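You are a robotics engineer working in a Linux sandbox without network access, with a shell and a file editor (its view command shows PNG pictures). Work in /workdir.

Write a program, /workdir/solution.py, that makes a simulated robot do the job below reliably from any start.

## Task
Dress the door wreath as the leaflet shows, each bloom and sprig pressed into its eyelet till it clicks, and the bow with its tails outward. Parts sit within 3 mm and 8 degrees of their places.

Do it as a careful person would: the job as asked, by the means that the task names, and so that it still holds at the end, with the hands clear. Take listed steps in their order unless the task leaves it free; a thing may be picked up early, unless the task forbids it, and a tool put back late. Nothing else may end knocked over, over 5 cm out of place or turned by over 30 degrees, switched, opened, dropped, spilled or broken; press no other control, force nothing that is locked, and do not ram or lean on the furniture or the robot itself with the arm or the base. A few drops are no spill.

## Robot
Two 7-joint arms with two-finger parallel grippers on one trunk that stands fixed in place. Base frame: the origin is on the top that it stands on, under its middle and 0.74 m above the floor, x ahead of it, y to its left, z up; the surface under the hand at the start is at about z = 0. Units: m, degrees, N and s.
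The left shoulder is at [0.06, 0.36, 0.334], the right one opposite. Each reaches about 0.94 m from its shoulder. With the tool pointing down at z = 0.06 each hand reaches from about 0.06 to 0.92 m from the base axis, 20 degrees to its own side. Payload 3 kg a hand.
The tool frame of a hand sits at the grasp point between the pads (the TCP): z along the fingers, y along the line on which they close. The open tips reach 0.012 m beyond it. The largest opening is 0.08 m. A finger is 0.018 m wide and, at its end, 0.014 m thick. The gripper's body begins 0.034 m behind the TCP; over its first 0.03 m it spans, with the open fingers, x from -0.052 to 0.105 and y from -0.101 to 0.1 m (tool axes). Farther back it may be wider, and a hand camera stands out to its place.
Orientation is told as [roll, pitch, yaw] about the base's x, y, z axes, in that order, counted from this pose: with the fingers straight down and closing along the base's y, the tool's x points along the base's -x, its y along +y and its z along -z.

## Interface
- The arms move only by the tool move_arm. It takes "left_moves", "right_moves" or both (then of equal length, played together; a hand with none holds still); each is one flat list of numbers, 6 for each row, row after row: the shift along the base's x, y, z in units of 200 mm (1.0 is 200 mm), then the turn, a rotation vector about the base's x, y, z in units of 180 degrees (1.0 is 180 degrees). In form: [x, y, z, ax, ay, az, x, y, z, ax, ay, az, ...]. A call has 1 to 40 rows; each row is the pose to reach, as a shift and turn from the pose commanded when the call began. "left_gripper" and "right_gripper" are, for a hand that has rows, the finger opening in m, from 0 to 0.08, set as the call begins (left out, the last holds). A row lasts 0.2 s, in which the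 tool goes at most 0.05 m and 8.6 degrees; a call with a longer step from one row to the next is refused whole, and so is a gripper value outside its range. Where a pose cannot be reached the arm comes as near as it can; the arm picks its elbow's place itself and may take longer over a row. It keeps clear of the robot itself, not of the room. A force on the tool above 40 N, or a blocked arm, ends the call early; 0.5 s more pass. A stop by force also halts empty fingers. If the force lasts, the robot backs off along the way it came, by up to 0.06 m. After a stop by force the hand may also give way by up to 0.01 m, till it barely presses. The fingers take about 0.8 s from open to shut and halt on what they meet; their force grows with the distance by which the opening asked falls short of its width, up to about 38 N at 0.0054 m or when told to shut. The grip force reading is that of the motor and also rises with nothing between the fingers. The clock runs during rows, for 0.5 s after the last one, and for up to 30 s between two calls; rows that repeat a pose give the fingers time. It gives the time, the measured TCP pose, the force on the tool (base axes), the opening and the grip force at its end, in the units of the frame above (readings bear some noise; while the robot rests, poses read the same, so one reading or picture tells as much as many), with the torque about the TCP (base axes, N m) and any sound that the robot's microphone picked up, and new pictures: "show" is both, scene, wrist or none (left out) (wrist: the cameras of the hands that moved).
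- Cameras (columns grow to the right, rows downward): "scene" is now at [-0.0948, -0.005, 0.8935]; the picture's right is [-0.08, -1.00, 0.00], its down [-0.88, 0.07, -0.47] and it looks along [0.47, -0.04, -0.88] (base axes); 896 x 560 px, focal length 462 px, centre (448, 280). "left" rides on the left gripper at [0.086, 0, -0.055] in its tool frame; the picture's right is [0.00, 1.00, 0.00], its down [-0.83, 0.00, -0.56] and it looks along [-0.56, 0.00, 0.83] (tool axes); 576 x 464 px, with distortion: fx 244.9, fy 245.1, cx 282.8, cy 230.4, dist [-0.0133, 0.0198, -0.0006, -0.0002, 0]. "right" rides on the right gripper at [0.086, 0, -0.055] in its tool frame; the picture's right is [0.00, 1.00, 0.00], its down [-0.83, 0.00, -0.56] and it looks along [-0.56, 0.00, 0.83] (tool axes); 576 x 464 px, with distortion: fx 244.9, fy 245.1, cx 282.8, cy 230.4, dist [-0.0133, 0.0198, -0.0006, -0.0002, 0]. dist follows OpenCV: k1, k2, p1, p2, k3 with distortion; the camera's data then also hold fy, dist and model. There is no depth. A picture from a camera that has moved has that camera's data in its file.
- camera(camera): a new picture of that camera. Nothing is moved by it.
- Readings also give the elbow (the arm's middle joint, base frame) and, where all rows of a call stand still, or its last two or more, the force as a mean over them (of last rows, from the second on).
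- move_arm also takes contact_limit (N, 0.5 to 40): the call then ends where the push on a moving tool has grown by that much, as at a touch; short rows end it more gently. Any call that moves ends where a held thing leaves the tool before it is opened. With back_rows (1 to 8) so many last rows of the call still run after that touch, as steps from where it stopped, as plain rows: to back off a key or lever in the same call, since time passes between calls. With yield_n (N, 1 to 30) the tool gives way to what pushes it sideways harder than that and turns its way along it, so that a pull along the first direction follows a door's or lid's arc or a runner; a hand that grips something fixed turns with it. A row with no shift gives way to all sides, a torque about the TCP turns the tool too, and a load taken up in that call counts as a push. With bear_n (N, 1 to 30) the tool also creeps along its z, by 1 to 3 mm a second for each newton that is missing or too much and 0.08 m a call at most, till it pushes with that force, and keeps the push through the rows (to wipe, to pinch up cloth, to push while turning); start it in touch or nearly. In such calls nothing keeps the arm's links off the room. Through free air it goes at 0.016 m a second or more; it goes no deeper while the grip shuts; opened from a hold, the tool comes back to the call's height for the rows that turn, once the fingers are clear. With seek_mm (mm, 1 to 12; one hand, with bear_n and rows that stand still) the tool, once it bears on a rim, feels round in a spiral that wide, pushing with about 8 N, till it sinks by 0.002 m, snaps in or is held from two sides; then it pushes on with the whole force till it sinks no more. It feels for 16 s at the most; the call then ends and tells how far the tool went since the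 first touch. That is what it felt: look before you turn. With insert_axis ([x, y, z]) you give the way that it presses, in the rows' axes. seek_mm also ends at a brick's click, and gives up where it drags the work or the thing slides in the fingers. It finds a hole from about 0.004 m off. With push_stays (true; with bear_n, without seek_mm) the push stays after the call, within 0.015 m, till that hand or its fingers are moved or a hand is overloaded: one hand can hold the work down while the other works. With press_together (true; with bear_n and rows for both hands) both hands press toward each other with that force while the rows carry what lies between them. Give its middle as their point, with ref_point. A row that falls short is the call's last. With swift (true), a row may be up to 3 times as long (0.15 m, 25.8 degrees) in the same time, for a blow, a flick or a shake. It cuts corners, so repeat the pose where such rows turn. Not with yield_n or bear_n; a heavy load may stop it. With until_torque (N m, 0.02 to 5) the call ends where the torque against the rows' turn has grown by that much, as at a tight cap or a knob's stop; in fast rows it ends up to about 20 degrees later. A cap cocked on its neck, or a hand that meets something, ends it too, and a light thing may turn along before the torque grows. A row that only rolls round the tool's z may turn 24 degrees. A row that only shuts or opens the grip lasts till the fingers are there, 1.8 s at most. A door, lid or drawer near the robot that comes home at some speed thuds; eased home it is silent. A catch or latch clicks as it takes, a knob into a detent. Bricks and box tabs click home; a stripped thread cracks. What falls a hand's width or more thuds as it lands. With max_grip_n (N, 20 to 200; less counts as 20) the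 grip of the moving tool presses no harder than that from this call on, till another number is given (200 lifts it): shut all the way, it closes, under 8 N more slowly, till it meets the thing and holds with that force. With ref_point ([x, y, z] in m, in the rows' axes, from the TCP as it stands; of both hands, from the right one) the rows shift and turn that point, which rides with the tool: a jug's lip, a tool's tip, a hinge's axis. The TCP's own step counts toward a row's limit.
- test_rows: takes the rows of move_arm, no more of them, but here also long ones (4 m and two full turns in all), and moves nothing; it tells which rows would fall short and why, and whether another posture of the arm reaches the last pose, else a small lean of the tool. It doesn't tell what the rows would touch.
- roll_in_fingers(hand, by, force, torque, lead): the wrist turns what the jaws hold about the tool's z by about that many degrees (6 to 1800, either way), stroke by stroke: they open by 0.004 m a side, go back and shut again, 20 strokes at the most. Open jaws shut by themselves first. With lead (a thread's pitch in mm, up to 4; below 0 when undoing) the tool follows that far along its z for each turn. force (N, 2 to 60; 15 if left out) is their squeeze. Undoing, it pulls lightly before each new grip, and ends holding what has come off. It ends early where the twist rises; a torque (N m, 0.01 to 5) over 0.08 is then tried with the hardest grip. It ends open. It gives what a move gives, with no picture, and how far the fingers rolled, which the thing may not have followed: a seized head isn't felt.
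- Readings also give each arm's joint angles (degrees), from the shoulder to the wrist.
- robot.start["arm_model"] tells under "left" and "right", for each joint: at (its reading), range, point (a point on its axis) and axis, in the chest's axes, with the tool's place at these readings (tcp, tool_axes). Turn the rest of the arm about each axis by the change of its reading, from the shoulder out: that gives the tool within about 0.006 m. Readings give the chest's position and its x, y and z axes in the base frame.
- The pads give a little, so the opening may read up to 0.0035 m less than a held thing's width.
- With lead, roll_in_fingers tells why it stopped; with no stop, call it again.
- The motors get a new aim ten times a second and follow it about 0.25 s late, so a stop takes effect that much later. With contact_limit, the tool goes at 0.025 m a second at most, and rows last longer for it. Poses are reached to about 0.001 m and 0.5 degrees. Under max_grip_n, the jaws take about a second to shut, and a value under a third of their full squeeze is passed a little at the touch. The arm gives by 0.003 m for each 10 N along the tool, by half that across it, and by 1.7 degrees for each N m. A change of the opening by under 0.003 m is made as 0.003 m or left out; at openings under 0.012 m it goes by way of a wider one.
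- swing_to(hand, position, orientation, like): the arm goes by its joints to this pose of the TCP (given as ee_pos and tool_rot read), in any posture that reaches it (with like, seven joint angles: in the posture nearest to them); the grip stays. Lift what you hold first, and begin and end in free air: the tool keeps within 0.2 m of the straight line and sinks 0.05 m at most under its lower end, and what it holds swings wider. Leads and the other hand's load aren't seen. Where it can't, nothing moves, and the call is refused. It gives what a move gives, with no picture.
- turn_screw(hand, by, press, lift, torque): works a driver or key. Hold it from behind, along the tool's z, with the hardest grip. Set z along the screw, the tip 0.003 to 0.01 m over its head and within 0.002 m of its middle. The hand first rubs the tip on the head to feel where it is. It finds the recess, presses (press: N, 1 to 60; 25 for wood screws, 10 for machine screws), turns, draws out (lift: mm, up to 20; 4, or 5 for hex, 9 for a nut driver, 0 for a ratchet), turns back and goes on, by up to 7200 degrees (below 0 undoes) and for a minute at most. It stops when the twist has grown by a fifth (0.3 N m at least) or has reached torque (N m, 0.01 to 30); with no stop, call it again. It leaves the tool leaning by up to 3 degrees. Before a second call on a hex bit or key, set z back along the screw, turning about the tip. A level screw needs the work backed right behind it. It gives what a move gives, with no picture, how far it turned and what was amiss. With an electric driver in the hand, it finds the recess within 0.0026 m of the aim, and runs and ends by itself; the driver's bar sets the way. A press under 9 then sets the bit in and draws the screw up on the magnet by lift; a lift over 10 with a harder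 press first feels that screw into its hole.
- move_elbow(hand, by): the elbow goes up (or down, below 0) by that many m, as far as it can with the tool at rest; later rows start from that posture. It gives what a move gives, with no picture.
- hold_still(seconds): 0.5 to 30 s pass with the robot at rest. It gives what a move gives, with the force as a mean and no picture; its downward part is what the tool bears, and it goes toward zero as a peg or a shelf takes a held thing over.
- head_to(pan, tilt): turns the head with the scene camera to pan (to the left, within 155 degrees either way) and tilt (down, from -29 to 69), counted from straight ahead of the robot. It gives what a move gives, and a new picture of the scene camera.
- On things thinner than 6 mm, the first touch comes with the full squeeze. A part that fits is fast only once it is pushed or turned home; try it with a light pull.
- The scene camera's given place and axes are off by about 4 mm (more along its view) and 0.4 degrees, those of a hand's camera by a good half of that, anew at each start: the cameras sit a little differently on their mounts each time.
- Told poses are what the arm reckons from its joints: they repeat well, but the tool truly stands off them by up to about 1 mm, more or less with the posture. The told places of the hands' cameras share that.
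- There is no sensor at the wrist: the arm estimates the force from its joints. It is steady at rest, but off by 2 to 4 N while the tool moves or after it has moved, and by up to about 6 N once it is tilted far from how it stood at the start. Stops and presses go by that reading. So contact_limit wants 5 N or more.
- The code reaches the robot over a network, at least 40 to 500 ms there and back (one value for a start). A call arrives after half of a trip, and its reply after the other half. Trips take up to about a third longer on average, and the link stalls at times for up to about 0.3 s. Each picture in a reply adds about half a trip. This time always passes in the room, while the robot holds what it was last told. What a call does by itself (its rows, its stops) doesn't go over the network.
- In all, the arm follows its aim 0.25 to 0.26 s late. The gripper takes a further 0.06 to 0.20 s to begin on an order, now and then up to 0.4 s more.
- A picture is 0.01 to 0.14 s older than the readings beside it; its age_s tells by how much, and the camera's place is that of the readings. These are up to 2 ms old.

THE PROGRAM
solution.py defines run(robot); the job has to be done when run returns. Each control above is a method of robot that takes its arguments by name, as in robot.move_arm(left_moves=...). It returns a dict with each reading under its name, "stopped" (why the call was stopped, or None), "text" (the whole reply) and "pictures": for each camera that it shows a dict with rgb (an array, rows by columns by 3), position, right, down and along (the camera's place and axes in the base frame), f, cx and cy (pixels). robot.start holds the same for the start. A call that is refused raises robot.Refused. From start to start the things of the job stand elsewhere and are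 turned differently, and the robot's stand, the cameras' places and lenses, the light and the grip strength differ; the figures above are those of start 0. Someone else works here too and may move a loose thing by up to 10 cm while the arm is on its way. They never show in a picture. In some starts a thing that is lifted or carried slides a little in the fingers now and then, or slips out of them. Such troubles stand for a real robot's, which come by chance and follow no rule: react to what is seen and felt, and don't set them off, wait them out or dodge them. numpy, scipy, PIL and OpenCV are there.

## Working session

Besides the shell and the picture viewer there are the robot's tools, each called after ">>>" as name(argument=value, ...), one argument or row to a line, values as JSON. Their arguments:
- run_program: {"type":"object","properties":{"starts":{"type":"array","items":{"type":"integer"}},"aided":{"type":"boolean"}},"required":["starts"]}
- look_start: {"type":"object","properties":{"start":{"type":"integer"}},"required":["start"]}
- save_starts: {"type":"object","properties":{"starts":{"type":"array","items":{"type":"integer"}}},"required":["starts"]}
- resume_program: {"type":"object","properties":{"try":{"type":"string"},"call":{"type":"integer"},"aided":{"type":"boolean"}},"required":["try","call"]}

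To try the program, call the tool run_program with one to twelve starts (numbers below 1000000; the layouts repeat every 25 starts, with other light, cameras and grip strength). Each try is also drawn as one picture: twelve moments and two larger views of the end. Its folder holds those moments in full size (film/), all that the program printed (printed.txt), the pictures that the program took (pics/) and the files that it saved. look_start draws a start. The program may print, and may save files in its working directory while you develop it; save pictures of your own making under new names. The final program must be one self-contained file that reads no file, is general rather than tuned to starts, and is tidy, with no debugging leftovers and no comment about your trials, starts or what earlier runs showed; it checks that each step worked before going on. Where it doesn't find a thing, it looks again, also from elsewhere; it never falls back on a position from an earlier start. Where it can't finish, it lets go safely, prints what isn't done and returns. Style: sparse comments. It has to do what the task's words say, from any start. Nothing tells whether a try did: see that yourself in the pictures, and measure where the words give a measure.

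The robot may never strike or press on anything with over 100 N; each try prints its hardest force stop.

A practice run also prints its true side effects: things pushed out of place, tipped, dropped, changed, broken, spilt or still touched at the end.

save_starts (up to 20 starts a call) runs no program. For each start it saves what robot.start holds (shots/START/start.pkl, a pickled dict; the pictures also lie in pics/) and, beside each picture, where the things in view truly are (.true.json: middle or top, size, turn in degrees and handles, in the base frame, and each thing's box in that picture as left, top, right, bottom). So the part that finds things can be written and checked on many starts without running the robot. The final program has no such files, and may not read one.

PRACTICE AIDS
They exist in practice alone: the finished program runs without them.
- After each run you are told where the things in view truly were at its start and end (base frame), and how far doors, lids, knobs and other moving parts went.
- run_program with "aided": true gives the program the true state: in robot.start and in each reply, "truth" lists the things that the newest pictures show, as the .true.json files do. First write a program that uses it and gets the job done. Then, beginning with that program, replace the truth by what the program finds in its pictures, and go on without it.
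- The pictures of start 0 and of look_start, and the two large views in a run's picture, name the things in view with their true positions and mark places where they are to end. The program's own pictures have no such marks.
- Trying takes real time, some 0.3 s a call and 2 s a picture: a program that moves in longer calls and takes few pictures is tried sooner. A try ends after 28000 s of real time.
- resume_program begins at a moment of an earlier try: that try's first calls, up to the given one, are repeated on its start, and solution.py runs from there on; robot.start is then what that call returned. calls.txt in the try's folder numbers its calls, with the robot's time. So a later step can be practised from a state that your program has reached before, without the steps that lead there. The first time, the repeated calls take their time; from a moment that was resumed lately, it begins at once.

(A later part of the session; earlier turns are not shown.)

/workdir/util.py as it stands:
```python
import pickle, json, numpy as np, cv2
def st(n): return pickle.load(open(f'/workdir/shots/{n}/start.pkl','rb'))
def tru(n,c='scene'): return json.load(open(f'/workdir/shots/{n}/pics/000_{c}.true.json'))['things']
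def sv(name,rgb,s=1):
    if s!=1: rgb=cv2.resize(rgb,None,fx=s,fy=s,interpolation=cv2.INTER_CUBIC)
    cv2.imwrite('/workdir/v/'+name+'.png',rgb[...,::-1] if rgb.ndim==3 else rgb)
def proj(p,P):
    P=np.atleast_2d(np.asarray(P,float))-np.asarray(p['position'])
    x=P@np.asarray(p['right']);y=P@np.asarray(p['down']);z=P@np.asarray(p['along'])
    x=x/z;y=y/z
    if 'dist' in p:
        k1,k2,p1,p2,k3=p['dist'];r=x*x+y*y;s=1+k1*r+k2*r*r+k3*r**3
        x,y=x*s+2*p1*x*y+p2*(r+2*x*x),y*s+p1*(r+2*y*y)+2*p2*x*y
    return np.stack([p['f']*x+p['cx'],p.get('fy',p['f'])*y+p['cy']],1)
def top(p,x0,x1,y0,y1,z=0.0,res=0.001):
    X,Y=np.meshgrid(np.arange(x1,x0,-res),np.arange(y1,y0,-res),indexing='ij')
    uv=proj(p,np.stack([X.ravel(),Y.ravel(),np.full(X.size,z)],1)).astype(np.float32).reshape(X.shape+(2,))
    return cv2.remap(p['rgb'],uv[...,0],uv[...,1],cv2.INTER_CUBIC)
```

View /workdir/v/m0.png

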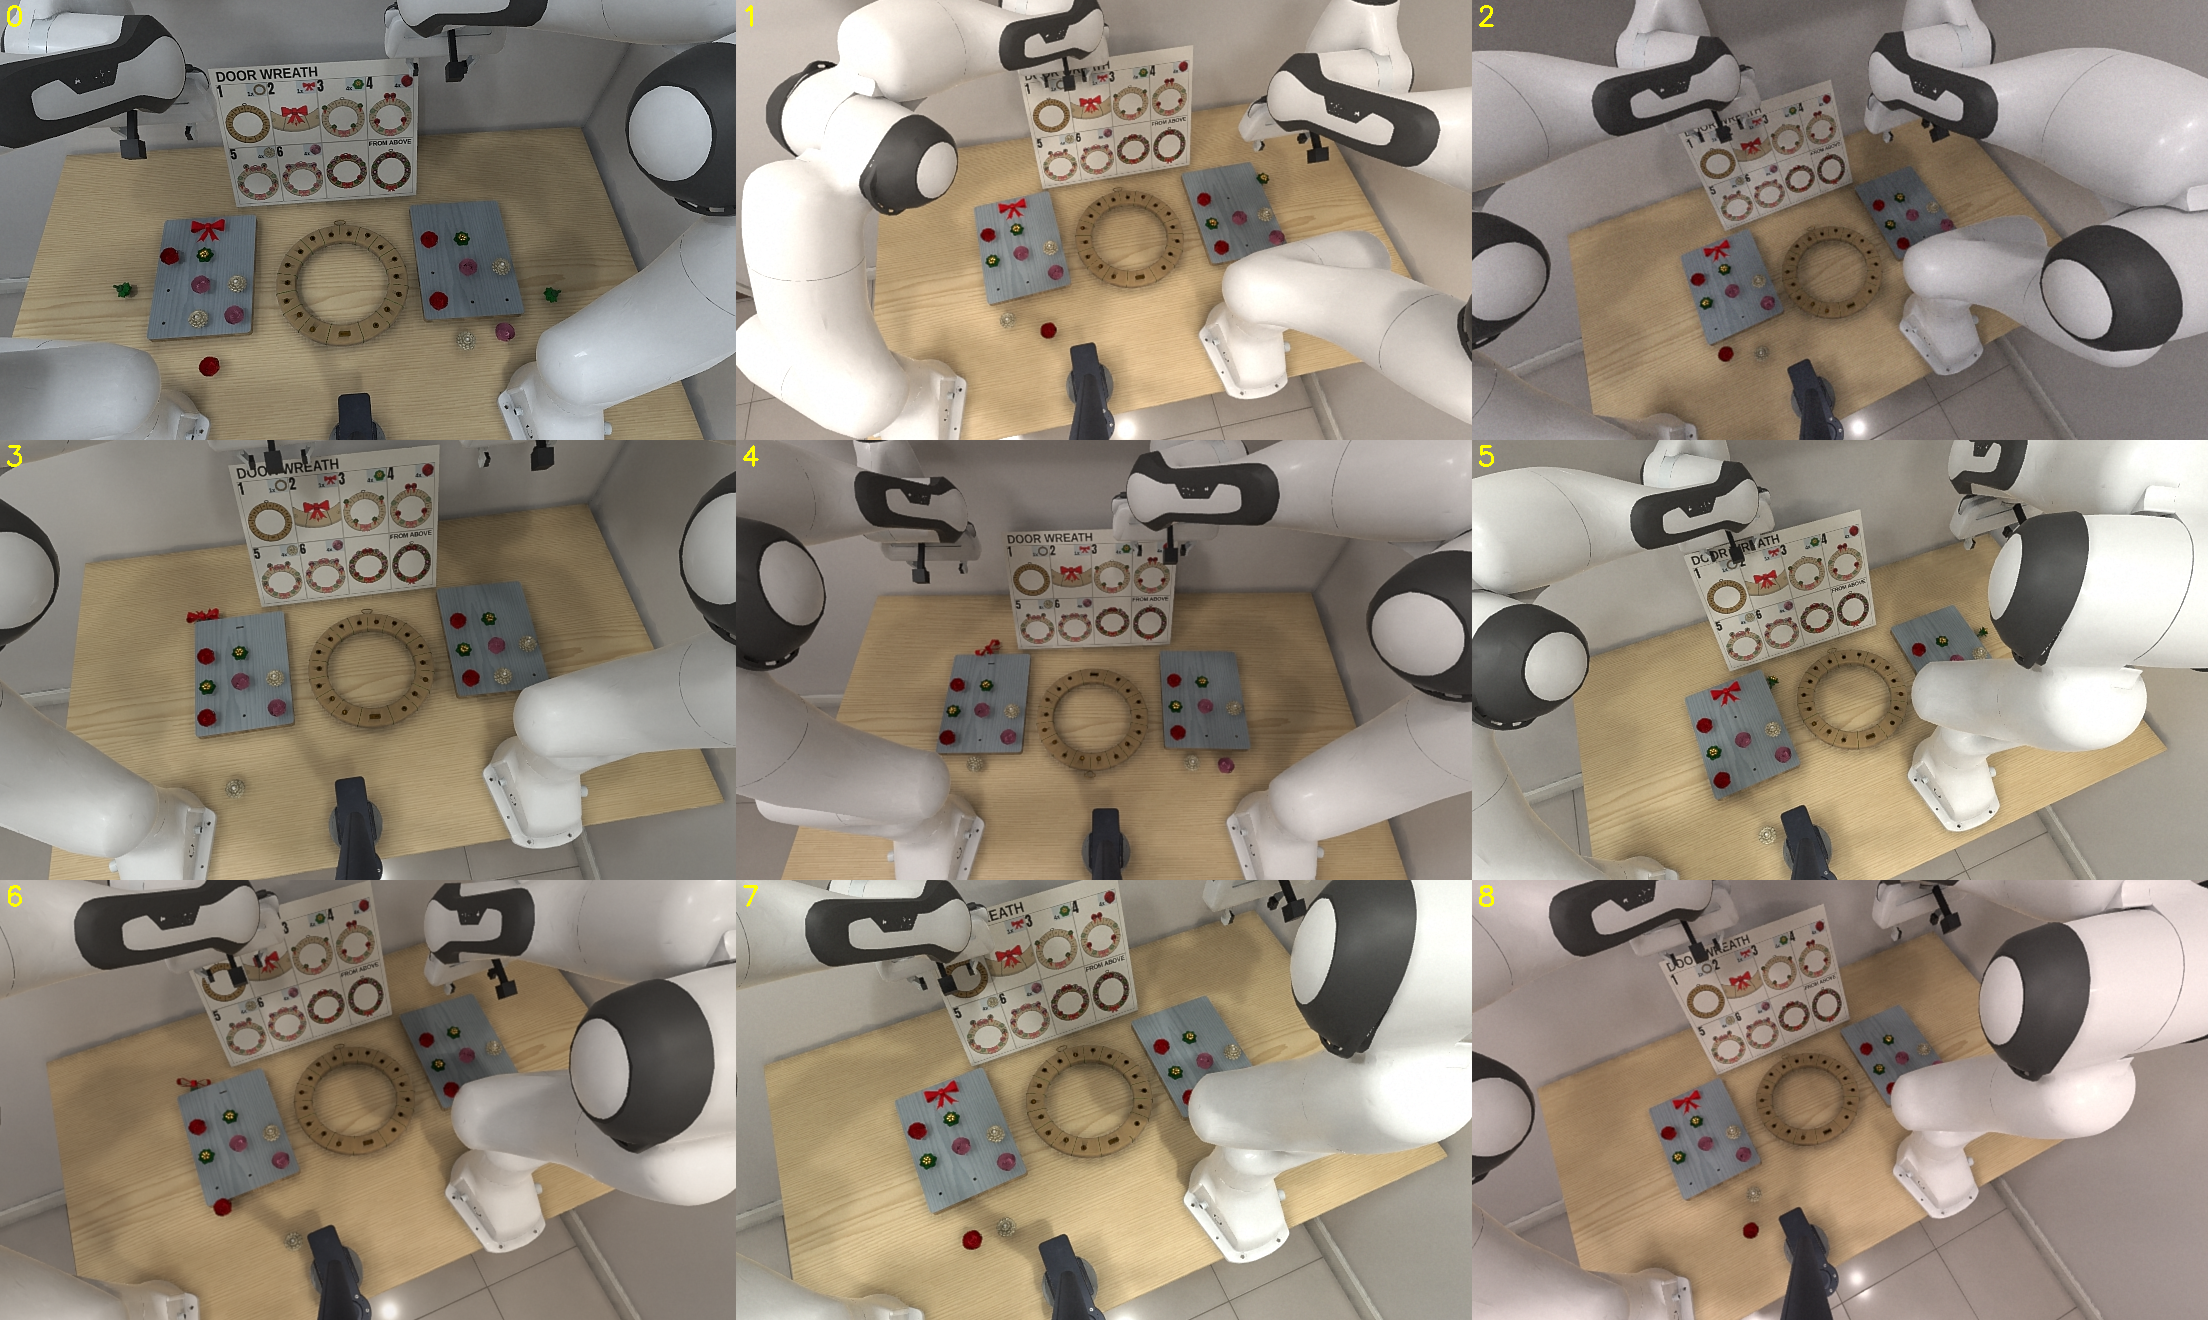

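View /workdir/v/m1.png

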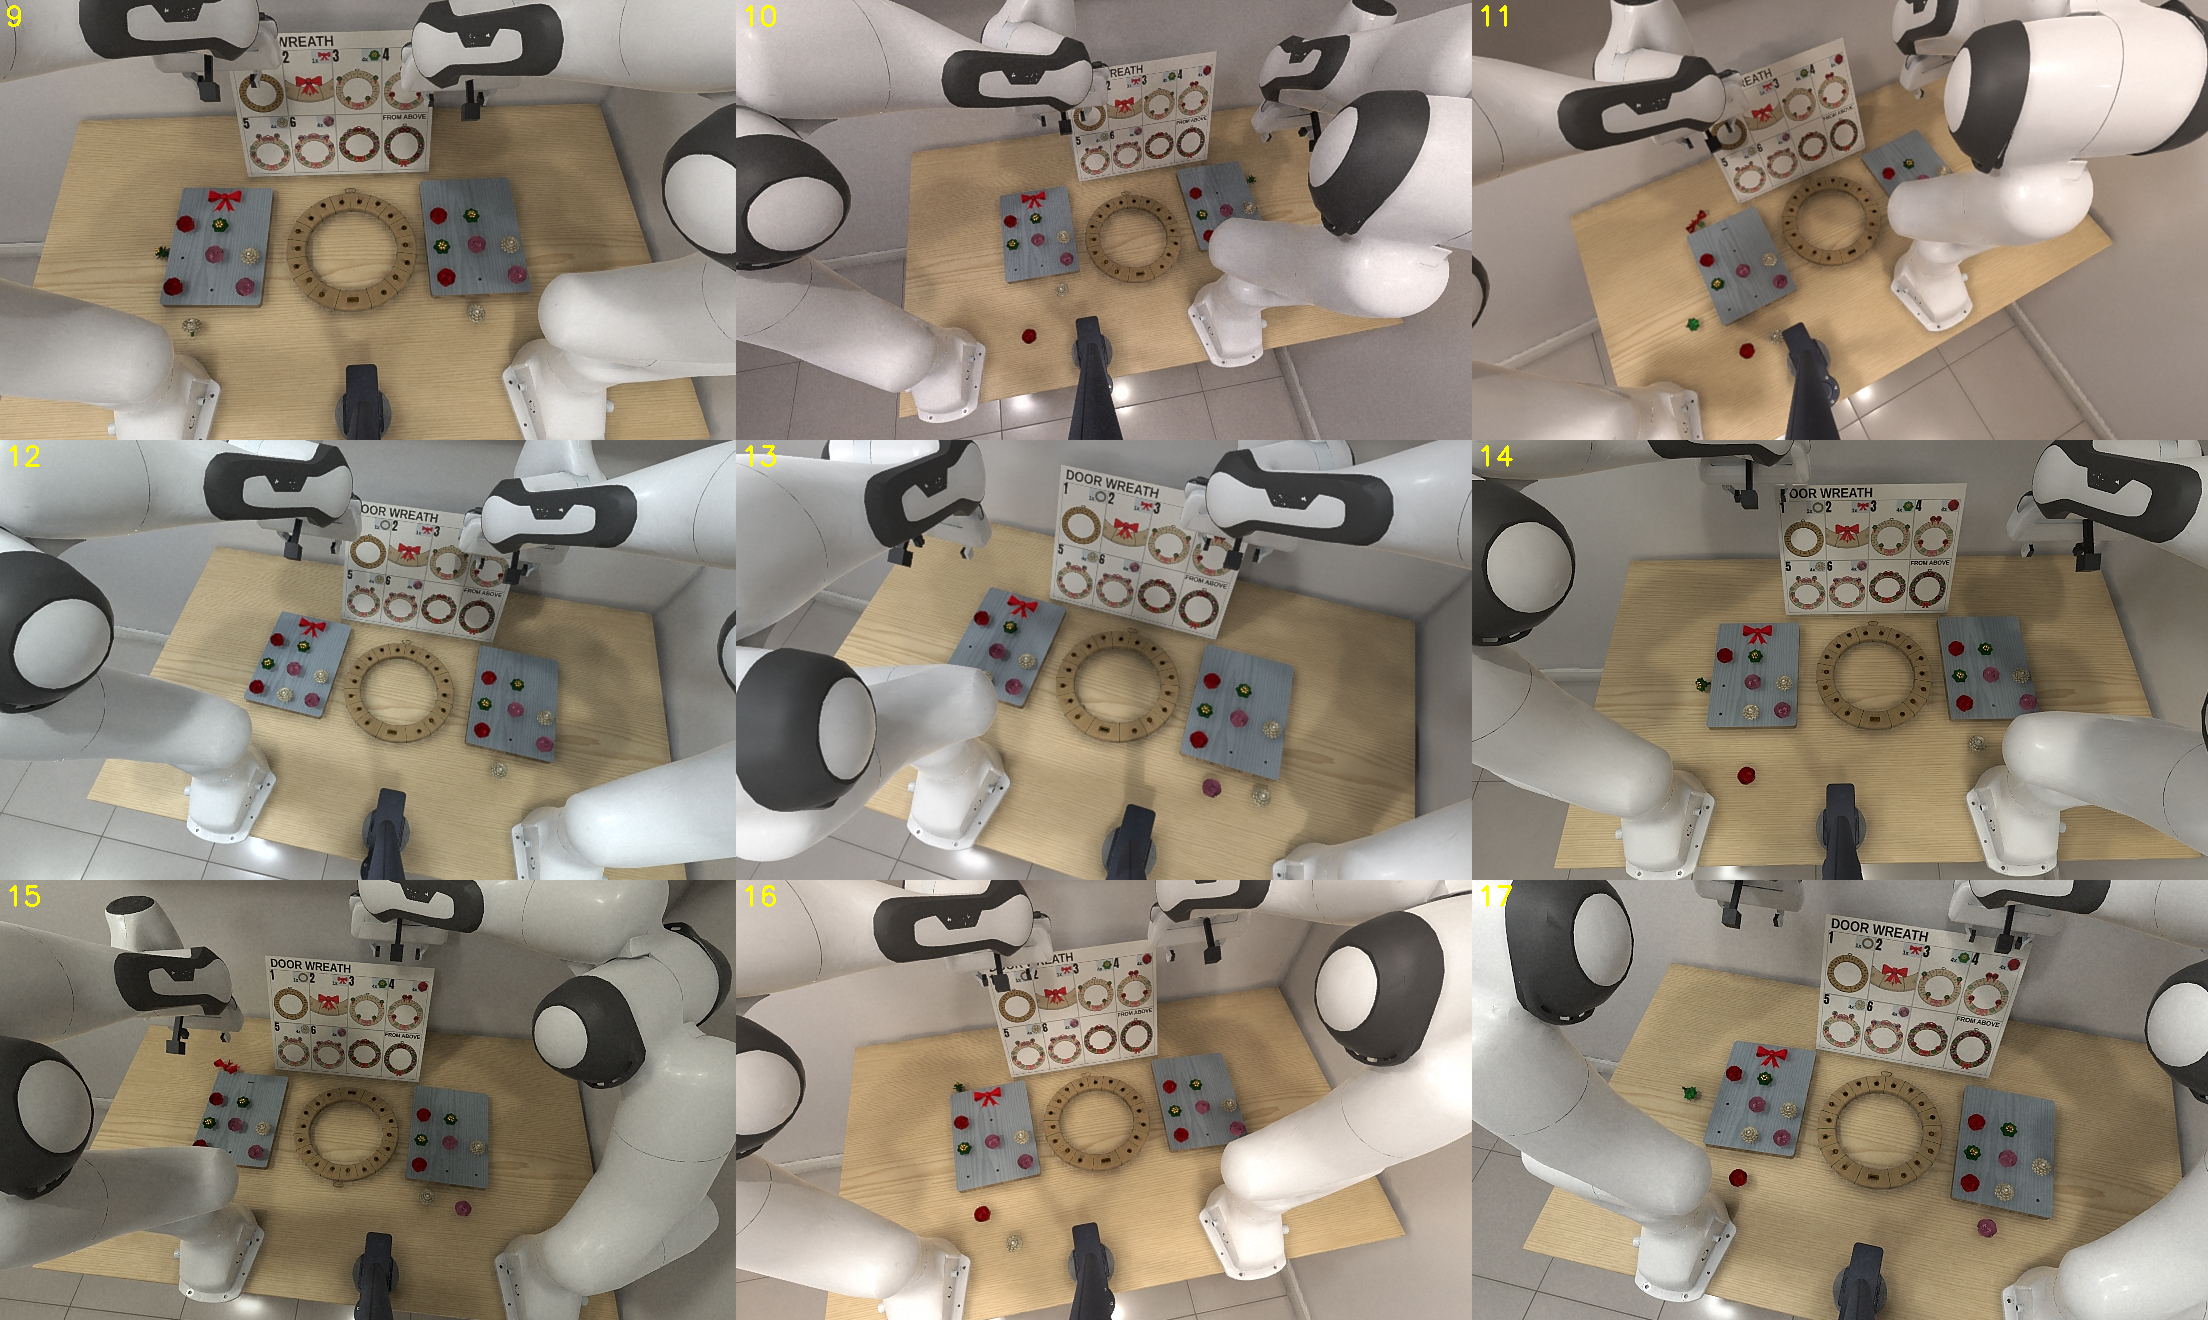

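View /workdir/v/m2.png

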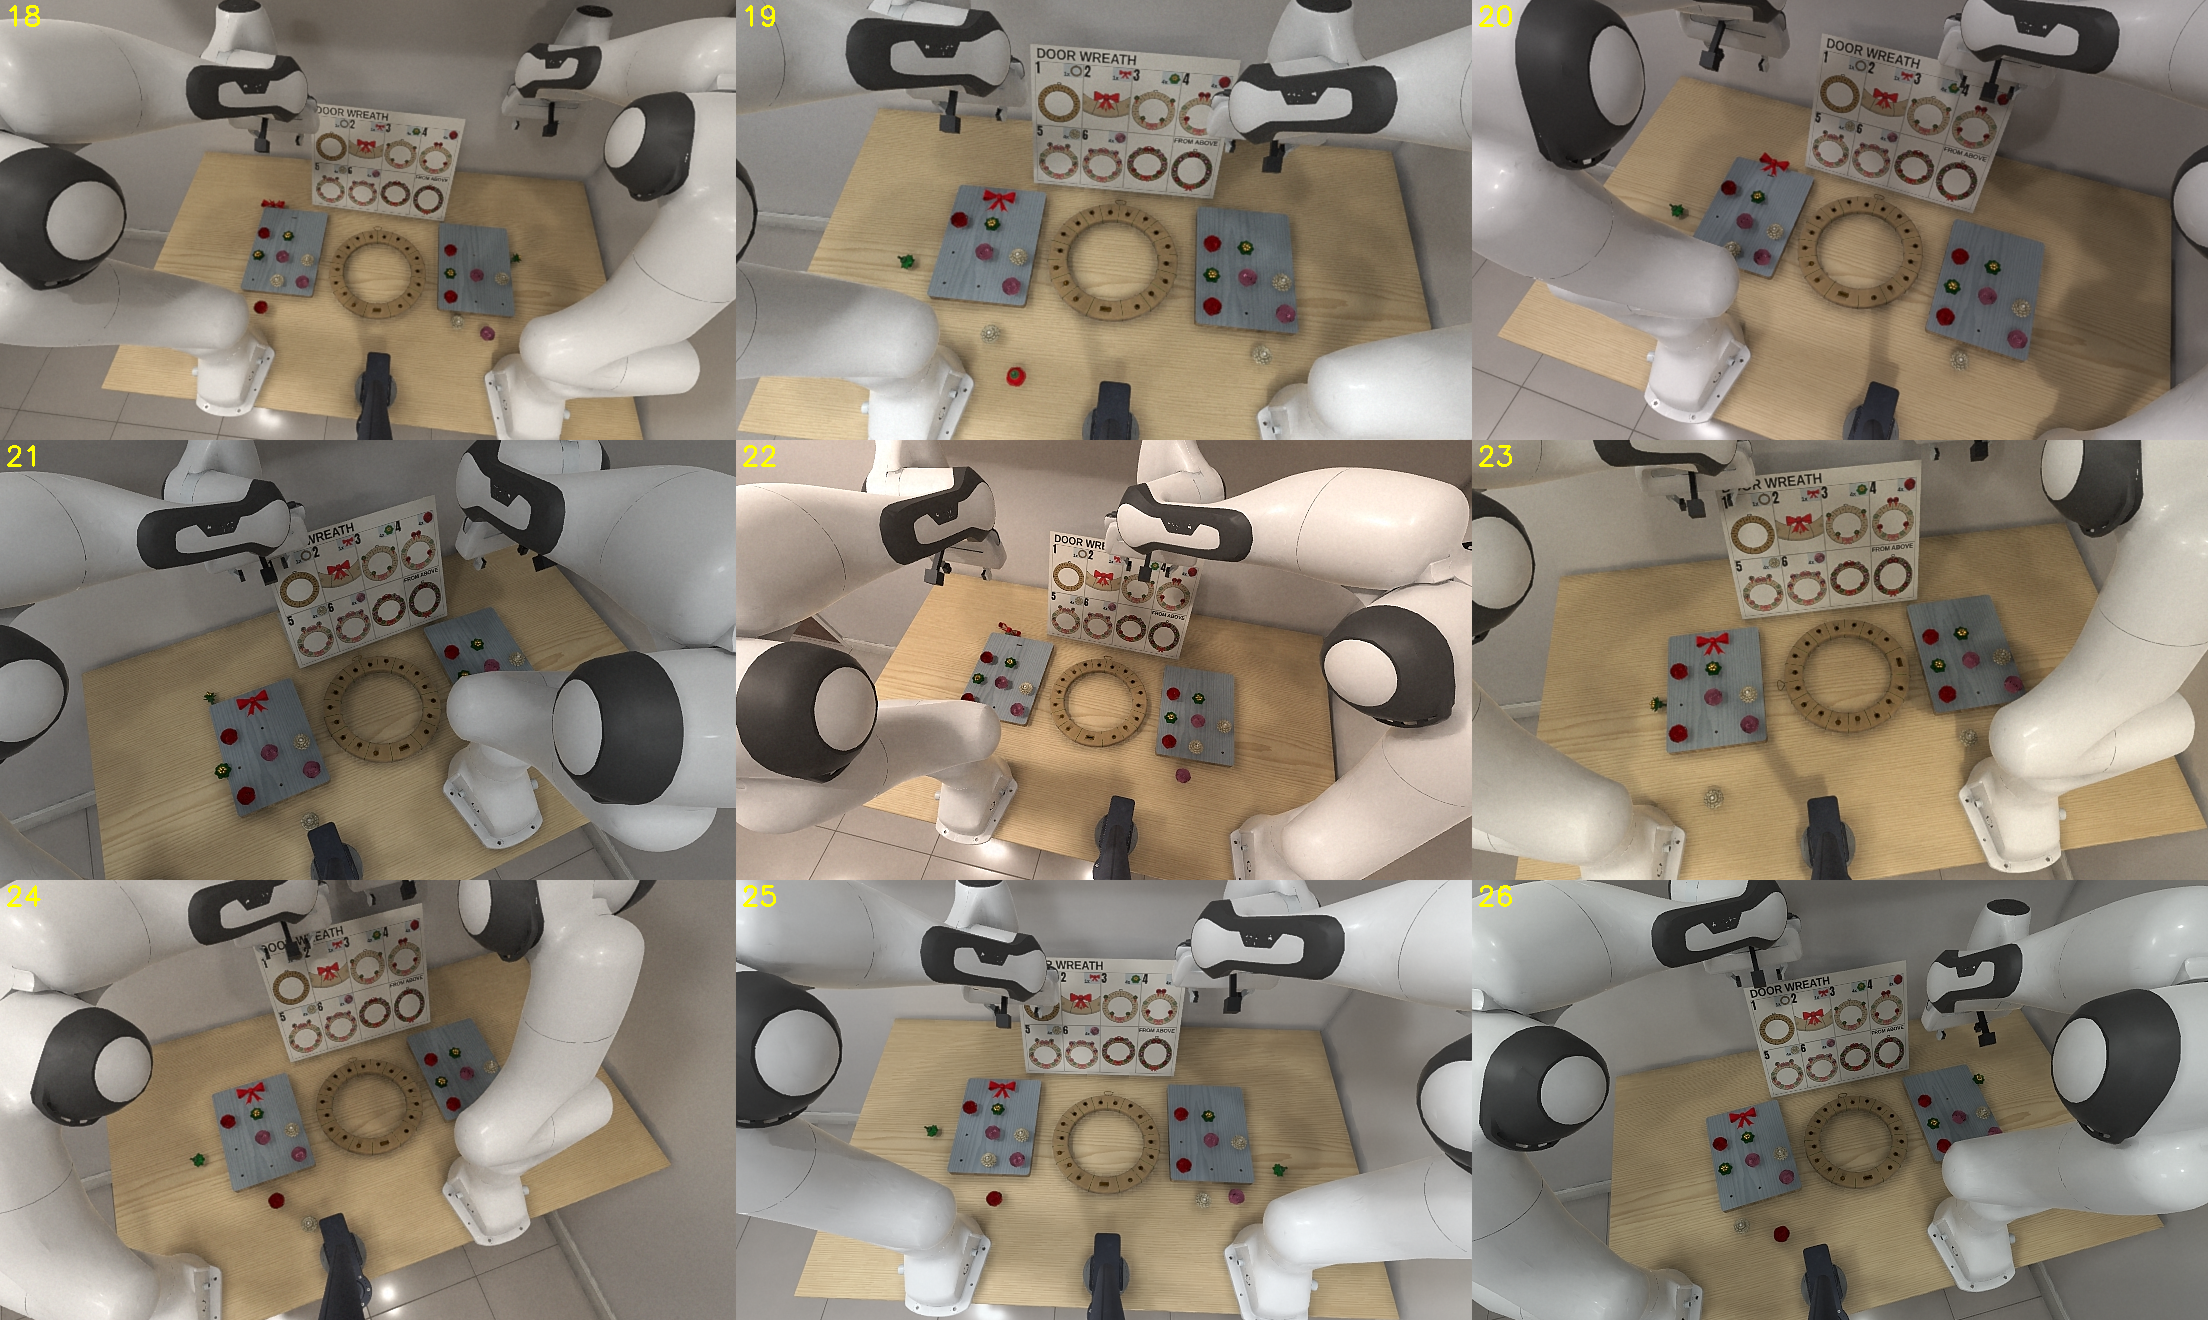

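```bash
cd /workdir; python3 -c "
from util import *
for n in range(40):
    T={}
    for c in ['scene','left','right']:
        for t in tru(n,c): T[(t['name'],tuple(t['centre']))]=t
    if n>=20 and n<27:
      print(n,len(T),[ (t['name'],t['centre'],t['yaw']) for t in T.values() if t['name'] in('wreath ring')])
      print('    loose',[ (t['name'][:8],t['centre'],t['yaw'],t['tilt']) for t in T.values() if t['name'] in('leaf sprig','wreath rose','pompom flower') and abs(t['foot_top_z'][0]-0.006)>0.0015])
    for t in T.values():
        if t['name'] not in ('leaf sprig','wreath rose','pompom flower','wreath ring'): print('       ',n,t)
print()
for n in range(25):
    d=st(n); print(n,d['left_ee_pos'],d['right_ee_pos'],d['head pan, tilt'],d['pictures']['scene']['position'],d['pictures']['scene']['f'],d['pictures']['left']['f'],d['pictures']['left']['rgb'].shape,d['chest position'])
"
```

```text
        5 {'name': 'wreath bow', 'centre': [0.416, 0.06, 0.021], 'size': [0.071, 0.048, 0.031], 'yaw': -88.0, 'tilt': 0, 'foot_top_z': [0.006, 0.037]}
        5 {'name': 'door wreath leaflet', 'centre': [0.586, -0.174, 0.133], 'size': [0.42, 0.193, 0.265], 'yaw': -91.0, 'tilt': 0, 'foot_top_z': [0.0, 0.265], 'box': [370, 196, 593, 435]}
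        6 {'name': 'wreath bow', 'centre': [0.519, 0.162, 0.02], 'size': [0.071, 0.048, 0.031], 'yaw': -116.0, 'tilt': 56, 'foot_top_z': [-0.009, 0.048]}
        7 {'name': 'wreath bow', 'centre': [0.473, 0.112, 0.021], 'size': [0.071, 0.048, 0.031], 'yaw': -88.0, 'tilt': 0, 'foot_top_z': [0.006, 0.037]}
        11 {'name': 'wreath bow', 'centre': [0.481, 0.108, 0.024], 'size': [0.071, 0.048, 0.031], 'yaw': -57.0, 'tilt': 90, 'foot_top_z': [0.0, 0.048]}
        11 {'name': 'bloom and sprig board', 'centre': [0.324, -0.507, 0.009], 'size': [0.204, 0.28, 0.018], 'yaw': -88.0, 'tilt': 0, 'foot_top_z': [0.0, 0.018], 'box': [212, -10, 437, 206]}
        13 {'name': 'wreath bow', 'centre': [0.467, 0.4, 0.021], 'size': [0.071, 0.048, 0.031], 'yaw': -91.0, 'tilt': 0, 'foot_top_z': [0.006, 0.037]}
20 16 [('wreath ring', [0.371, 0.133, 0.01], -90.0)]
    loose [('leaf spr', [0.321, 0.568, 0.018], 42.0, 150), ('pompom f', [0.183, -0.126, 0.019], -84.0, 0)]
21 16 [('wreath ring', [0.308, -0.226, 0.01], -89.0)]
    loose [('leaf spr', [0.476, 0.144, 0.013], -59.0, 55), ('pompom f', [0.109, 0.018, 0.019], -122.0, 0)]
22 16 [('wreath ring', [0.354, 0.121, 0.01], -88.0)]
    loose [('wreath r', [0.174, -0.136, 0.021], -119.0, 0)]
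23 16 [('wreath ring', [0.358, -0.079, 0.01], 3.0)]
    loose [('leaf spr', [0.34, 0.322, 0.013], 68.0, 54), ('pompom f', [0.117, 0.208, 0.019], 118.0, 0), ('pompom f', [0.171, -0.311, 0.019], -155.0, 0)]
24 16 [('wreath ring', [0.348, -0.181, 0.01], -91.0)]
    loose [('leaf spr', [0.334, 0.269, 0.018], -12.0, 150), ('pompom f', [0.091, 0.052, 0.019], 145.0, 0), ('wreath r', [0.166, 0.108, 0.021], -31.0, 0)]
        24 {'name': 'wreath bow', 'centre': [0.463, 0.1, 0.021], 'size': [0.071, 0.048, 0.031], 'yaw': -90.0, 'tilt': 0, 'foot_top_z': [0.006, 0.037]}
25 16 [('wreath ring', [0.337, 0.011, 0.01], -91.0)]
    loose [('leaf spr', [0.342, 0.468, 0.018], -111.0, 150), ('leaf spr', [0.264, -0.423, 0.018], -143.0, 150), ('wreath r', [0.161, 0.269, 0.021], 74.0, 0), ('wreath r', [0.186, -0.301, 0.021], 152.0, 0), ('pompom f', [0.176, -0.225, 0.019], 13.0, 0)]
26 16 [('wreath ring', [0.353, -0.165, 0.01], -90.0)]
    loose [('pompom f', [0.18, 0.16, 0.019], 38.0, 0), ('wreath r', [0.135, 0.071, 0.021], -49.0, 0), ('leaf spr', [0.436, -0.556, 0.024], 17.0, 4)]
        30 {'name': 'wreath bow', 'centre': [0.416, 0.06, 0.021], 'size': [0.071, 0.048, 0.031], 'yaw': -88.0, 'tilt': 0, 'foot_top_z': [0.006, 0.037], 'box': [575, 198, 584, 211]}
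        31 {'name': 'wreath bow', 'centre': [0.519, 0.162, 0.02], 'size': [0.071, 0.048, 0.031], 'yaw': -116.0, 'tilt': 56, 'foot_top_z': [-0.009, 0.048]}
        36 {'name': 'wreath bow', 'centre': [0.481, 0.108, 0.024], 'size': [0.071, 0.048, 0.031], 'yaw': -57.0, 'tilt': 90, 'foot_top_z': [0.0, 0.048]}
        36 {'name': 'bloom and sprig board', 'centre': [0.324, -0.507, 0.009], 'size': [0.204, 0.28, 0.018], 'yaw': -88.0, 'tilt': 0, 'foot_top_z': [0.0, 0.018], 'box': [148, -9, 364, 144]}
        38 {'name': 'wreath bow', 'centre': [0.467, 0.401, 0.021], 'size': [0.071, 0.048, 0.031], 'yaw': -91.0, 'tilt': 0, 'foot_top_z': [0.006, 0.037]}
        38 {'name': 'door wreath leaflet', 'centre': [0.627, 0.142, 0.133], 'size': [0.42, 0.193, 0.265], 'yaw': -90.0, 'tilt': 0, 'foot_top_z': [0.0, 0.265], 'box': [-29, 20, 595, 395]}

0 [0.4567, 0.2806, 0.3347] [0.5908, -0.1925, 0.3251] [-4.4, 61.7] [-0.0948 -0.005   0.8935] 462.1 244.9 (464, 576, 3) [0.0, -0.0001, 0.3341]
1 [0.6564, -0.0695, 0.2494] [0.3542, -0.4626, 0.2885] [-11.4, 65.4] [-0.1005 -0.0119  0.8894] 384.4 244.9 (464, 576, 3) [-0.0001, -0.0001, 0.334]
2 [0.5589, -0.0437, 0.3309] [0.3696, -0.4048, 0.3483] [-25.2, 63.3] [-0.1027 -0.027   0.8917] 349.3 244.9 (464, 576, 3) [-0.0001, 0.0001, 0.3338]
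3 [0.5792, 0.0423, 0.3482] [0.5245, -0.3509, 0.3506] [-8.5, 67.3] [-0.1023 -0.0086  0.8875] 438.0 244.9 (464, 576, 3) [-0.0001, 0.0001, 0.3339]
4 [0.576, 0.3623, 0.256] [0.5452, -0.1188, 0.33] [-0.9, 62.2] [-0.0953 -0.001   0.893 ] 389.3 244.9 (464, 576, 3) [0.0001, 0.0001, 0.334]
5 [0.6116, -0.0684, 0.2728] [0.3933, -0.5696, 0.3182] [-22.4, 63.4] [-0.1016 -0.0242  0.8916] 391.0 244.9 (464, 576, 3) [0.0001, -0.0001, 0.334]
6 [0.5298, -0.0246, 0.2976] [0.3771, -0.4364, 0.2496] [-22.4, 67.0] [-0.1058 -0.0224  0.8878] 428.8 244.9 (464, 576, 3) [0.0001, -0.0, 0.3341]
7 [0.5708, 0.0078, 0.2468] [0.4311, -0.5321, 0.3208] [-23.0, 66.3] [-0.1051 -0.0233  0.8885] 453.2 244.9 (464, 576, 3) [-0.0, 0.0003, 0.3341]
8 [0.5724, -0.061, 0.3512] [0.4284, -0.4882, 0.351] [-27.8, 67.9] [-0.1091 -0.0269  0.8869] 366.7 244.9 (464, 576, 3) [0.0, -0.0, 0.334]
9 [0.5256, 0.2114, 0.3073] [0.5, -0.186, 0.2738] [-2.3, 65.2] [-0.0991 -0.0024  0.8896] 462.3 244.9 (464, 576, 3) [-0.0002, 0.0001, 0.3341]
10 [0.4849, -0.0207, 0.3059] [0.3907, -0.5361, 0.2624] [-10.0, 67.9] [-0.1035 -0.01    0.8868] 334.8 244.9 (464, 576, 3) [-0.0002, 0.0002, 0.3341]
11 [0.4838, -0.0266, 0.2891] [0.3861, -0.5477, 0.2691] [-28.3, 68.0] [-0.1095 -0.0272  0.8867] 352.4 244.9 (464, 576, 3) [-0.0001, 0.0, 0.3341]
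12 [0.4764, 0.2506, 0.3184] [0.5422, -0.1387, 0.2721] [12.0, 64.9] [-0.0999  0.0128  0.89  ] 382.4 244.9 (464, 576, 3) [0.0, 0.0, 0.3342]
13 [0.3611, 0.4552, 0.3131] [0.5206, -0.031, 0.2969] [16.8, 64.6] [-0.101   0.0179  0.8902] 440.7 244.9 (464, 576, 3) [0.0001, 0.0001, 0.334]
14 [0.5882, 0.1472, 0.3248] [0.4417, -0.3901, 0.3236] [-0.9, 65.5] [-0.0994 -0.001   0.8894] 407.4 244.9 (464, 576, 3) [-0.0001, 0.0, 0.334]
15 [0.4264, 0.4234, 0.2605] [0.6432, 0.0195, 0.3348] [6.4, 63.5] [-0.0973  0.007   0.8915] 370.6 244.9 (464, 576, 3) [-0.0001, 0.0, 0.3341]
16 [0.5483, 0.0699, 0.334] [0.5646, -0.3287, 0.3178] [-10.5, 64.9] [-0.0997 -0.0112  0.89  ] 379.7 244.9 (464, 576, 3) [-0.0002, -0.0001, 0.3341]
17 [0.6026, 0.3409, 0.3048] [0.6649, -0.1217, 0.2852] [12.8, 65.2] [-0.1005  0.0135  0.8896] 442.4 244.9 (464, 576, 3) [0.0001, 0.0, 0.3341]
18 [0.5016, 0.2821, 0.3131] [0.6941, -0.3595, 0.2405] [5.9, 62.9] [-0.0965  0.0066  0.8921] 340.9 244.9 (464, 576, 3) [-0.0001, -0.0001, 0.334]
19 [0.4768, 0.2937, 0.2875] [0.4893, -0.2141, 0.2429] [6.1, 63.3] [-0.097   0.0066  0.8917] 461.7 244.9 (464, 576, 3) [-0.0, -0.0, 0.3341]
20 [0.5272, 0.4371, 0.3015] [0.6206, -0.0211, 0.2901] [19.0, 63.0] [-0.0998  0.0207  0.892 ] 448.7 244.9 (464, 576, 3) [-0.0, 0.0, 0.3339]
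21 [0.5548, -0.0721, 0.2752] [0.3504, -0.483, 0.3354] [-22.6, 62.6] [-0.1007 -0.0247  0.8926] 413.6 244.9 (464, 576, 3) [0.0002, -0.0001, 0.334]
22 [0.4207, 0.43, 0.3506] [0.544, 0.0463, 0.3249] [12.4, 62.9] [-0.0977  0.0138  0.8922] 348.9 244.9 (464, 576, 3) [0.0001, -0.0, 0.334]
23 [0.6224, 0.1466, 0.2724] [0.6943, -0.3601, 0.2726] [-8.0, 65.6] [-0.1002 -0.0084  0.8892] 451.1 244.9 (464, 576, 3) [-0.0, 0.0001, 0.334]
24 [0.6084, -0.0901, 0.3022] [0.6944, -0.3603, 0.3018] [-19.6, 67.1] [-0.1048 -0.0197  0.8877] 379.1 244.9 (464, 576, 3) [0.0, 0.0, 0.334]
```

```bash
cd /workdir; cat > lib0.py <<'E'
import numpy as np, pickle, cv2
from scipy.spatial.transform import Rotation as Rot
R0=np.diag([-1.,1,-1])
def rv(v): return Rot.from_rotvec(v).as_matrix()
def rpy(r,p,y): return Rot.from_euler('xyz',[r,p,y],degrees=True).as_matrix()@R0
CAM=np.array([0.086,0,-0.055]); ALONG=np.array([-0.5641,0,0.8257])
class B:
    def __init__(s,robot):
        s.r=robot; s.last=robot.start; s.log=[]; s.truth=None
    def pose(s,h): return np.array(s.last[h+'_ee_pos']),rpy(*s.last[h+'_tool_rot'])
    def note(s,o,tag=''):
        s.last=o
        if o.get('pictures'): s.log.append((tag,o))
        if o['stopped']: print('STOP',tag,o['stopped'])
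        return o
    def rows(s,h,way,step=0.04,ang=8.0):
        p0,R0_=s.pose(h); p,R=p0,R0_; out=[]
        for q,Q in way:
            q=np.array(q,float); d=Rot.from_matrix(Q@R.T).as_rotvec()
            n=max(1,int(np.ceil(max(np.linalg.norm(q-p)/step,np.degrees(np.linalg.norm(d))/ang))))
            for i in range(1,n+1): out.append((p+(q-p)*i/n,rv(d*i/n)@R))
            p,R=q,Q
        return out
    def go(s,h,*way,tag='',step=0.04,show='none',hold=0,**k):
        L=s.rows(h,way,step); L+=[L[-1]]*hold
        base=s.pose(h)
        while L:
            c,L=L[:20],L[20:]
            f=np.concatenate([np.r_[(p-base[0])/0.2,Rot.from_matrix(R@base[1].T).as_rotvec()/np.pi] for p,R in c])
            o=s.note(s.r.move_arm(**{h+'_moves':[float(x) for x in f]},show='none' if L else show,**k),tag)
            base=c[-1]
            if o['stopped']: break
        p,R=s.pose(h)
        print(tag,h,'t',o['time'],'err mm',np.round((p-base[0])*1e3,1),'deg',round(np.degrees(Rot.from_matrix(R@base[1].T).magnitude()),1),'F',o[h+'_force'],'w',o[h+'_grip_width'],o[h+'_finger_force'],o[h+'_joint angles'])
        return o
    def view(s,h,P,R,d,tag='',via=(),**k):
        p=np.array(P)-R@(CAM+ALONG*d)
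        return s.go(h,*via,(p,R),tag=tag,show='wrist',**k)
    def dump(s): pickle.dump(s.log,open('log.pkl','wb'))
E
cat lib0.py > solution.py; cat >> solution.py <<'E'
def run(robot):
    b=B(robot)
    try:
        for h in ('left','right'):
            p,R=b.pose(h); b.go(h,([p[0],p[1],0.38],R),([0.33,0.36 if h=='left' else -0.36,0.36],R))
        o=b.view('left',[0.337,0.011,0.02],rpy(0,0,0),0.33,'ring')
        print(o['text']); print(o.keys())
        b.view('left',[0.337,0.011,0.02],rpy(0,34,0),0.25,'ringtop')
        b.view('left',[0.22,0.011,0.02],rpy(0,0,0),0.14,'slot')
        b.view('left',[0.22,0.011,0.02],rpy(0,20,0),0.125,'slot2')
        b.go('left',([0.33,0.2,0.15],rpy(0,0,0)))
        b.view('left',[0.475,0.299,0.03],rpy(0,0,0),0.17,'bow')
        b.view('left',[0.475,0.299,0.03],rpy(0,30,0),0.14,'bow2')
        b.view('left',[0.342,0.468,0.018],rpy(0,0,0),0.15,'sprigud',via=[([0.38,0.4,0.15],rpy(0,0,0))])
        b.view('left',[0.342,0.468,0.018],rpy(0,0,60),0.15,'sprigud2')
        b.go('left',([0.33,0.36,0.25],rpy(0,0,0)))
        b.view('right',[0.58,-0.06,0.12],rpy(0,-20,0),0.25,'leaf',via=[([0.36,-0.1,0.25],rpy(0,0,0))])
        b.go('right',([0.36,-0.1,0.25],rpy(0,0,0)))
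        b.view('right',[0.176,-0.225,0.019],rpy(0,0,90),0.16,'pom')
        b.go('right',([0.3,-0.2,0.25],rpy(0,0,0)))
        b.note(robot.camera(camera='scene'),'scene')
        print(b.last['text'])
    finally: b.dump()
E
```

```text
(no output)
```

>>> run_program(
  starts=[0],
  aided=true,
)

```text
start 0: the program ran to its end; ended at 36 s after 17 calls; force stops 0; side effects: none; picture: runs/004_start0/film.png
truly, at the start (base frame, m): wreath ring middle [0.337, 0.011, 0.01], turned -91.0 degrees; leaf sprig middle [0.342, 0.468, 0.018], turned -111.0 degrees; wreath rose middle [0.259, -0.181, 0.027], turned -90.0 degrees; pompom flower middle [0.33, -0.325, 0.025], turned -90.0 degrees; wreath rose middle [0.259, 0.227, 0.027], turned -90.0 degrees; leaf sprig middle [0.403, 0.299, 0.025], turned -90.0 degrees; wreath rose middle [0.33, -0.253, 0.027], turned -90.0 degrees; pompom flower middle [0.259, 0.299, 0.025], turned -90.0 degrees; wreath rose middle [0.403, 0.371, 0.027], turned -90.0 degrees; leaf sprig middle [0.264, -0.423, 0.018], turned -143.0 degrees; wreath rose middle [0.161, 0.269, 0.021], turned 74.0 degrees; pompom flower middle [0.331, 0.227, 0.025], turned -90.0 degrees; wreath rose middle [0.186, -0.301, 0.021], turned 152.0 degrees; leaf sprig middle [0.402, -0.254, 0.025], turned -90.0 degrees; wreath rose middle [0.331, 0.299, 0.027], turned -90.0 degrees; pompom flower middle [0.176, -0.225, 0.019], turned 13.0 degrees
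truly, at the end (base frame, m): wreath ring middle [0.337, 0.011, 0.01], turned -91.0 degrees; leaf sprig middle [0.342, 0.468, 0.018], turned -111.0 degrees; wreath rose middle [0.259, -0.181, 0.027], turned -90.0 degrees; pompom flower middle [0.33, -0.325, 0.025], turned -90.0 degrees; wreath rose middle [0.259, 0.227, 0.027], turned -90.0 degrees; leaf sprig middle [0.403, 0.299, 0.025], turned -90.0 degrees; wreath rose middle [0.33, -0.253, 0.027], turned -90.0 degrees; pompom flower middle [0.259, 0.299, 0.025], turned -90.0 degrees; wreath rose middle [0.403, 0.371, 0.027], turned -90.0 degrees; leaf sprig middle [0.264, -0.423, 0.018], turned -143.0 degrees; wreath rose middle [0.161, 0.269, 0.021], turned 74.0 degrees; pompom flower middle [0.331, 0.227, 0.025], turned -90.0 degrees; wreath rose middle [0.186, -0.301, 0.021], turned 152.0 degrees; leaf sprig middle [0.402, -0.254, 0.025], turned -90.0 degrees; wreath rose middle [0.331, 0.299, 0.027], turned -90.0 degrees; pompom flower middle [0.176, -0.225, 0.019], turned 13.0 degrees
 0.0]
right_force: [0.4, -0.1, -0.3]
right_ft_torque: [0.16, 0.17, -0.01]
right_grip_width: 0.0799
right_finger_force: 0.0
right_joint angles: [5.4, -54.9, -4.4, 159.4, -3.8, 75.4, 3.8]
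right_elbow: [-0.15, -0.3859, 0.583]
left joints allow a turn about the tool's z of: [280.0, -100.0]
chest position: [0.0, -0.0001, 0.3341]
chest axes: [[1.0, 0.0, 0.0], [0.0, 1.0, 0.0], [0.0, 0.0, 1.0]]
head pan, tilt: [-4.4, 61.7]
dict_keys(['stopped', 'text', 'time', 'left_ee_pos', 'left_tool_rot', 'left_force', 'left_ft_torque', 'left_grip_width', 'left_finger_force', 'left_joint angles', 'left_elbow', 'right_ee_pos', 'right_tool_rot', 'right_force', 'right_ft_torque', 'right_grip_width', 'right_finger_force', 'right_joint angles', 'right_elbow', "left joints allow a turn about the tool's z of", 'chest position', 'chest axes', 'head pan, tilt', 'truth', 'pictures'])
ringtop left t 9.2 err mm [1.3 0.  0.4] deg 0.4 F [1.7, -2.2, 0.6] w 0.0799 0.0 [9.9, 17.1, 31.0, 123.0, 14.4, 69.3, 33.4]
slot left t 11.1 err mm [-0.6  0.6 -0.3] deg 0.6 F [0.3, -1.9, 0.0] w 0.0799 0.2 [32.5, 8.2, 28.4, 158.1, -15.9, 14.7, 76.4]
slot2 left t 12.5 err mm [-0.1 -0.6  0.1] deg 0.6 F [1.3, -0.7, -0.6] w 0.0799 0.0 [14.3, 19.2, 39.7, 148.1, 7.3, 29.2, 46.4]
 left t 14.5 err mm [-0.1  0.6  0.1] deg 0.6 F [0.7, -1.1, -0.7] w 0.0799 0.0 [4.2, -21.3, 32.9, 170.5, 24.6, 29.9, 13.6]
bow left t 16.4 err mm [ 0.3  0.4 -0.8] deg 0.5 F [-0.6, -1.9, 0.1] w 0.0799 0.0 [-17.4, 3.4, 25.2, 154.4, -4.3, 22.6, 12.1]
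bow2 left t 18.0 err mm [ 0.  -0.8  0.8] deg 0.3 F [1.6, -2.4, -0.7] w 0.0799 0.0 [-15.0, 26.9, 21.8, 122.9, -7.1, 62.0, 11.9]
sprigud left t 20.4 err mm [-0.2 -0.4 -0.6] deg 0.1 F [0.6, -2.9, 0.8] w 0.0799 0.1 [-29.6, -3.9, 10.0, 172.8, 4.1, 11.1, -23.7]
sprigud2 left t 22.8 err mm [0.1 0.1 0. ] deg 0.2 F [0.8, -1.3, 1.1] w 0.0799 0.1 [-35.8, -4.1, 16.5, 172.9, 5.4, 11.1, 35.5]
 left t 25.4 err mm [0.  0.3 0.2] deg 0.3 F [1.8, -1.8, -0.1] w 0.0799 0.0 [-34.2, -57.9, 38.9, 170.6, 35.7, 65.3, -27.9]
leaf right t 28.7 err mm [-0.9  0.6  0.6] deg 0.4 F [0.2, -0.4, -0.3] w 0.0799 0.1 [5.9, -4.8, 31.2, 142.6, -20.6, 27.3, 54.5]
 right t 30.3 err mm [ 0.7 -0.1 -0.1] deg 0.7 F [1.2, -0.1, -0.3] w 0.0799 0.1 [18.0, -21.4, 23.5, 152.9, 11.4, 46.7, 32.1]
pom right t 33.2 err mm [72.8 50.  59.3] deg 34.9 F [0.0, 0.2, 1.0] w 0.0799 0.1 [-10.5, -77.5, 78.6, 173.6, 77.0, 78.5, -59.2]
 right t 35.5 err mm [-0.2  0.1  1. ] deg 0.4 F [0.2, 0.3, -0.2] w 0.0799 0.0 [-29.6, -84.1, 61.6, 163.9, 61.1, 91.6, -15.2]
taken
```

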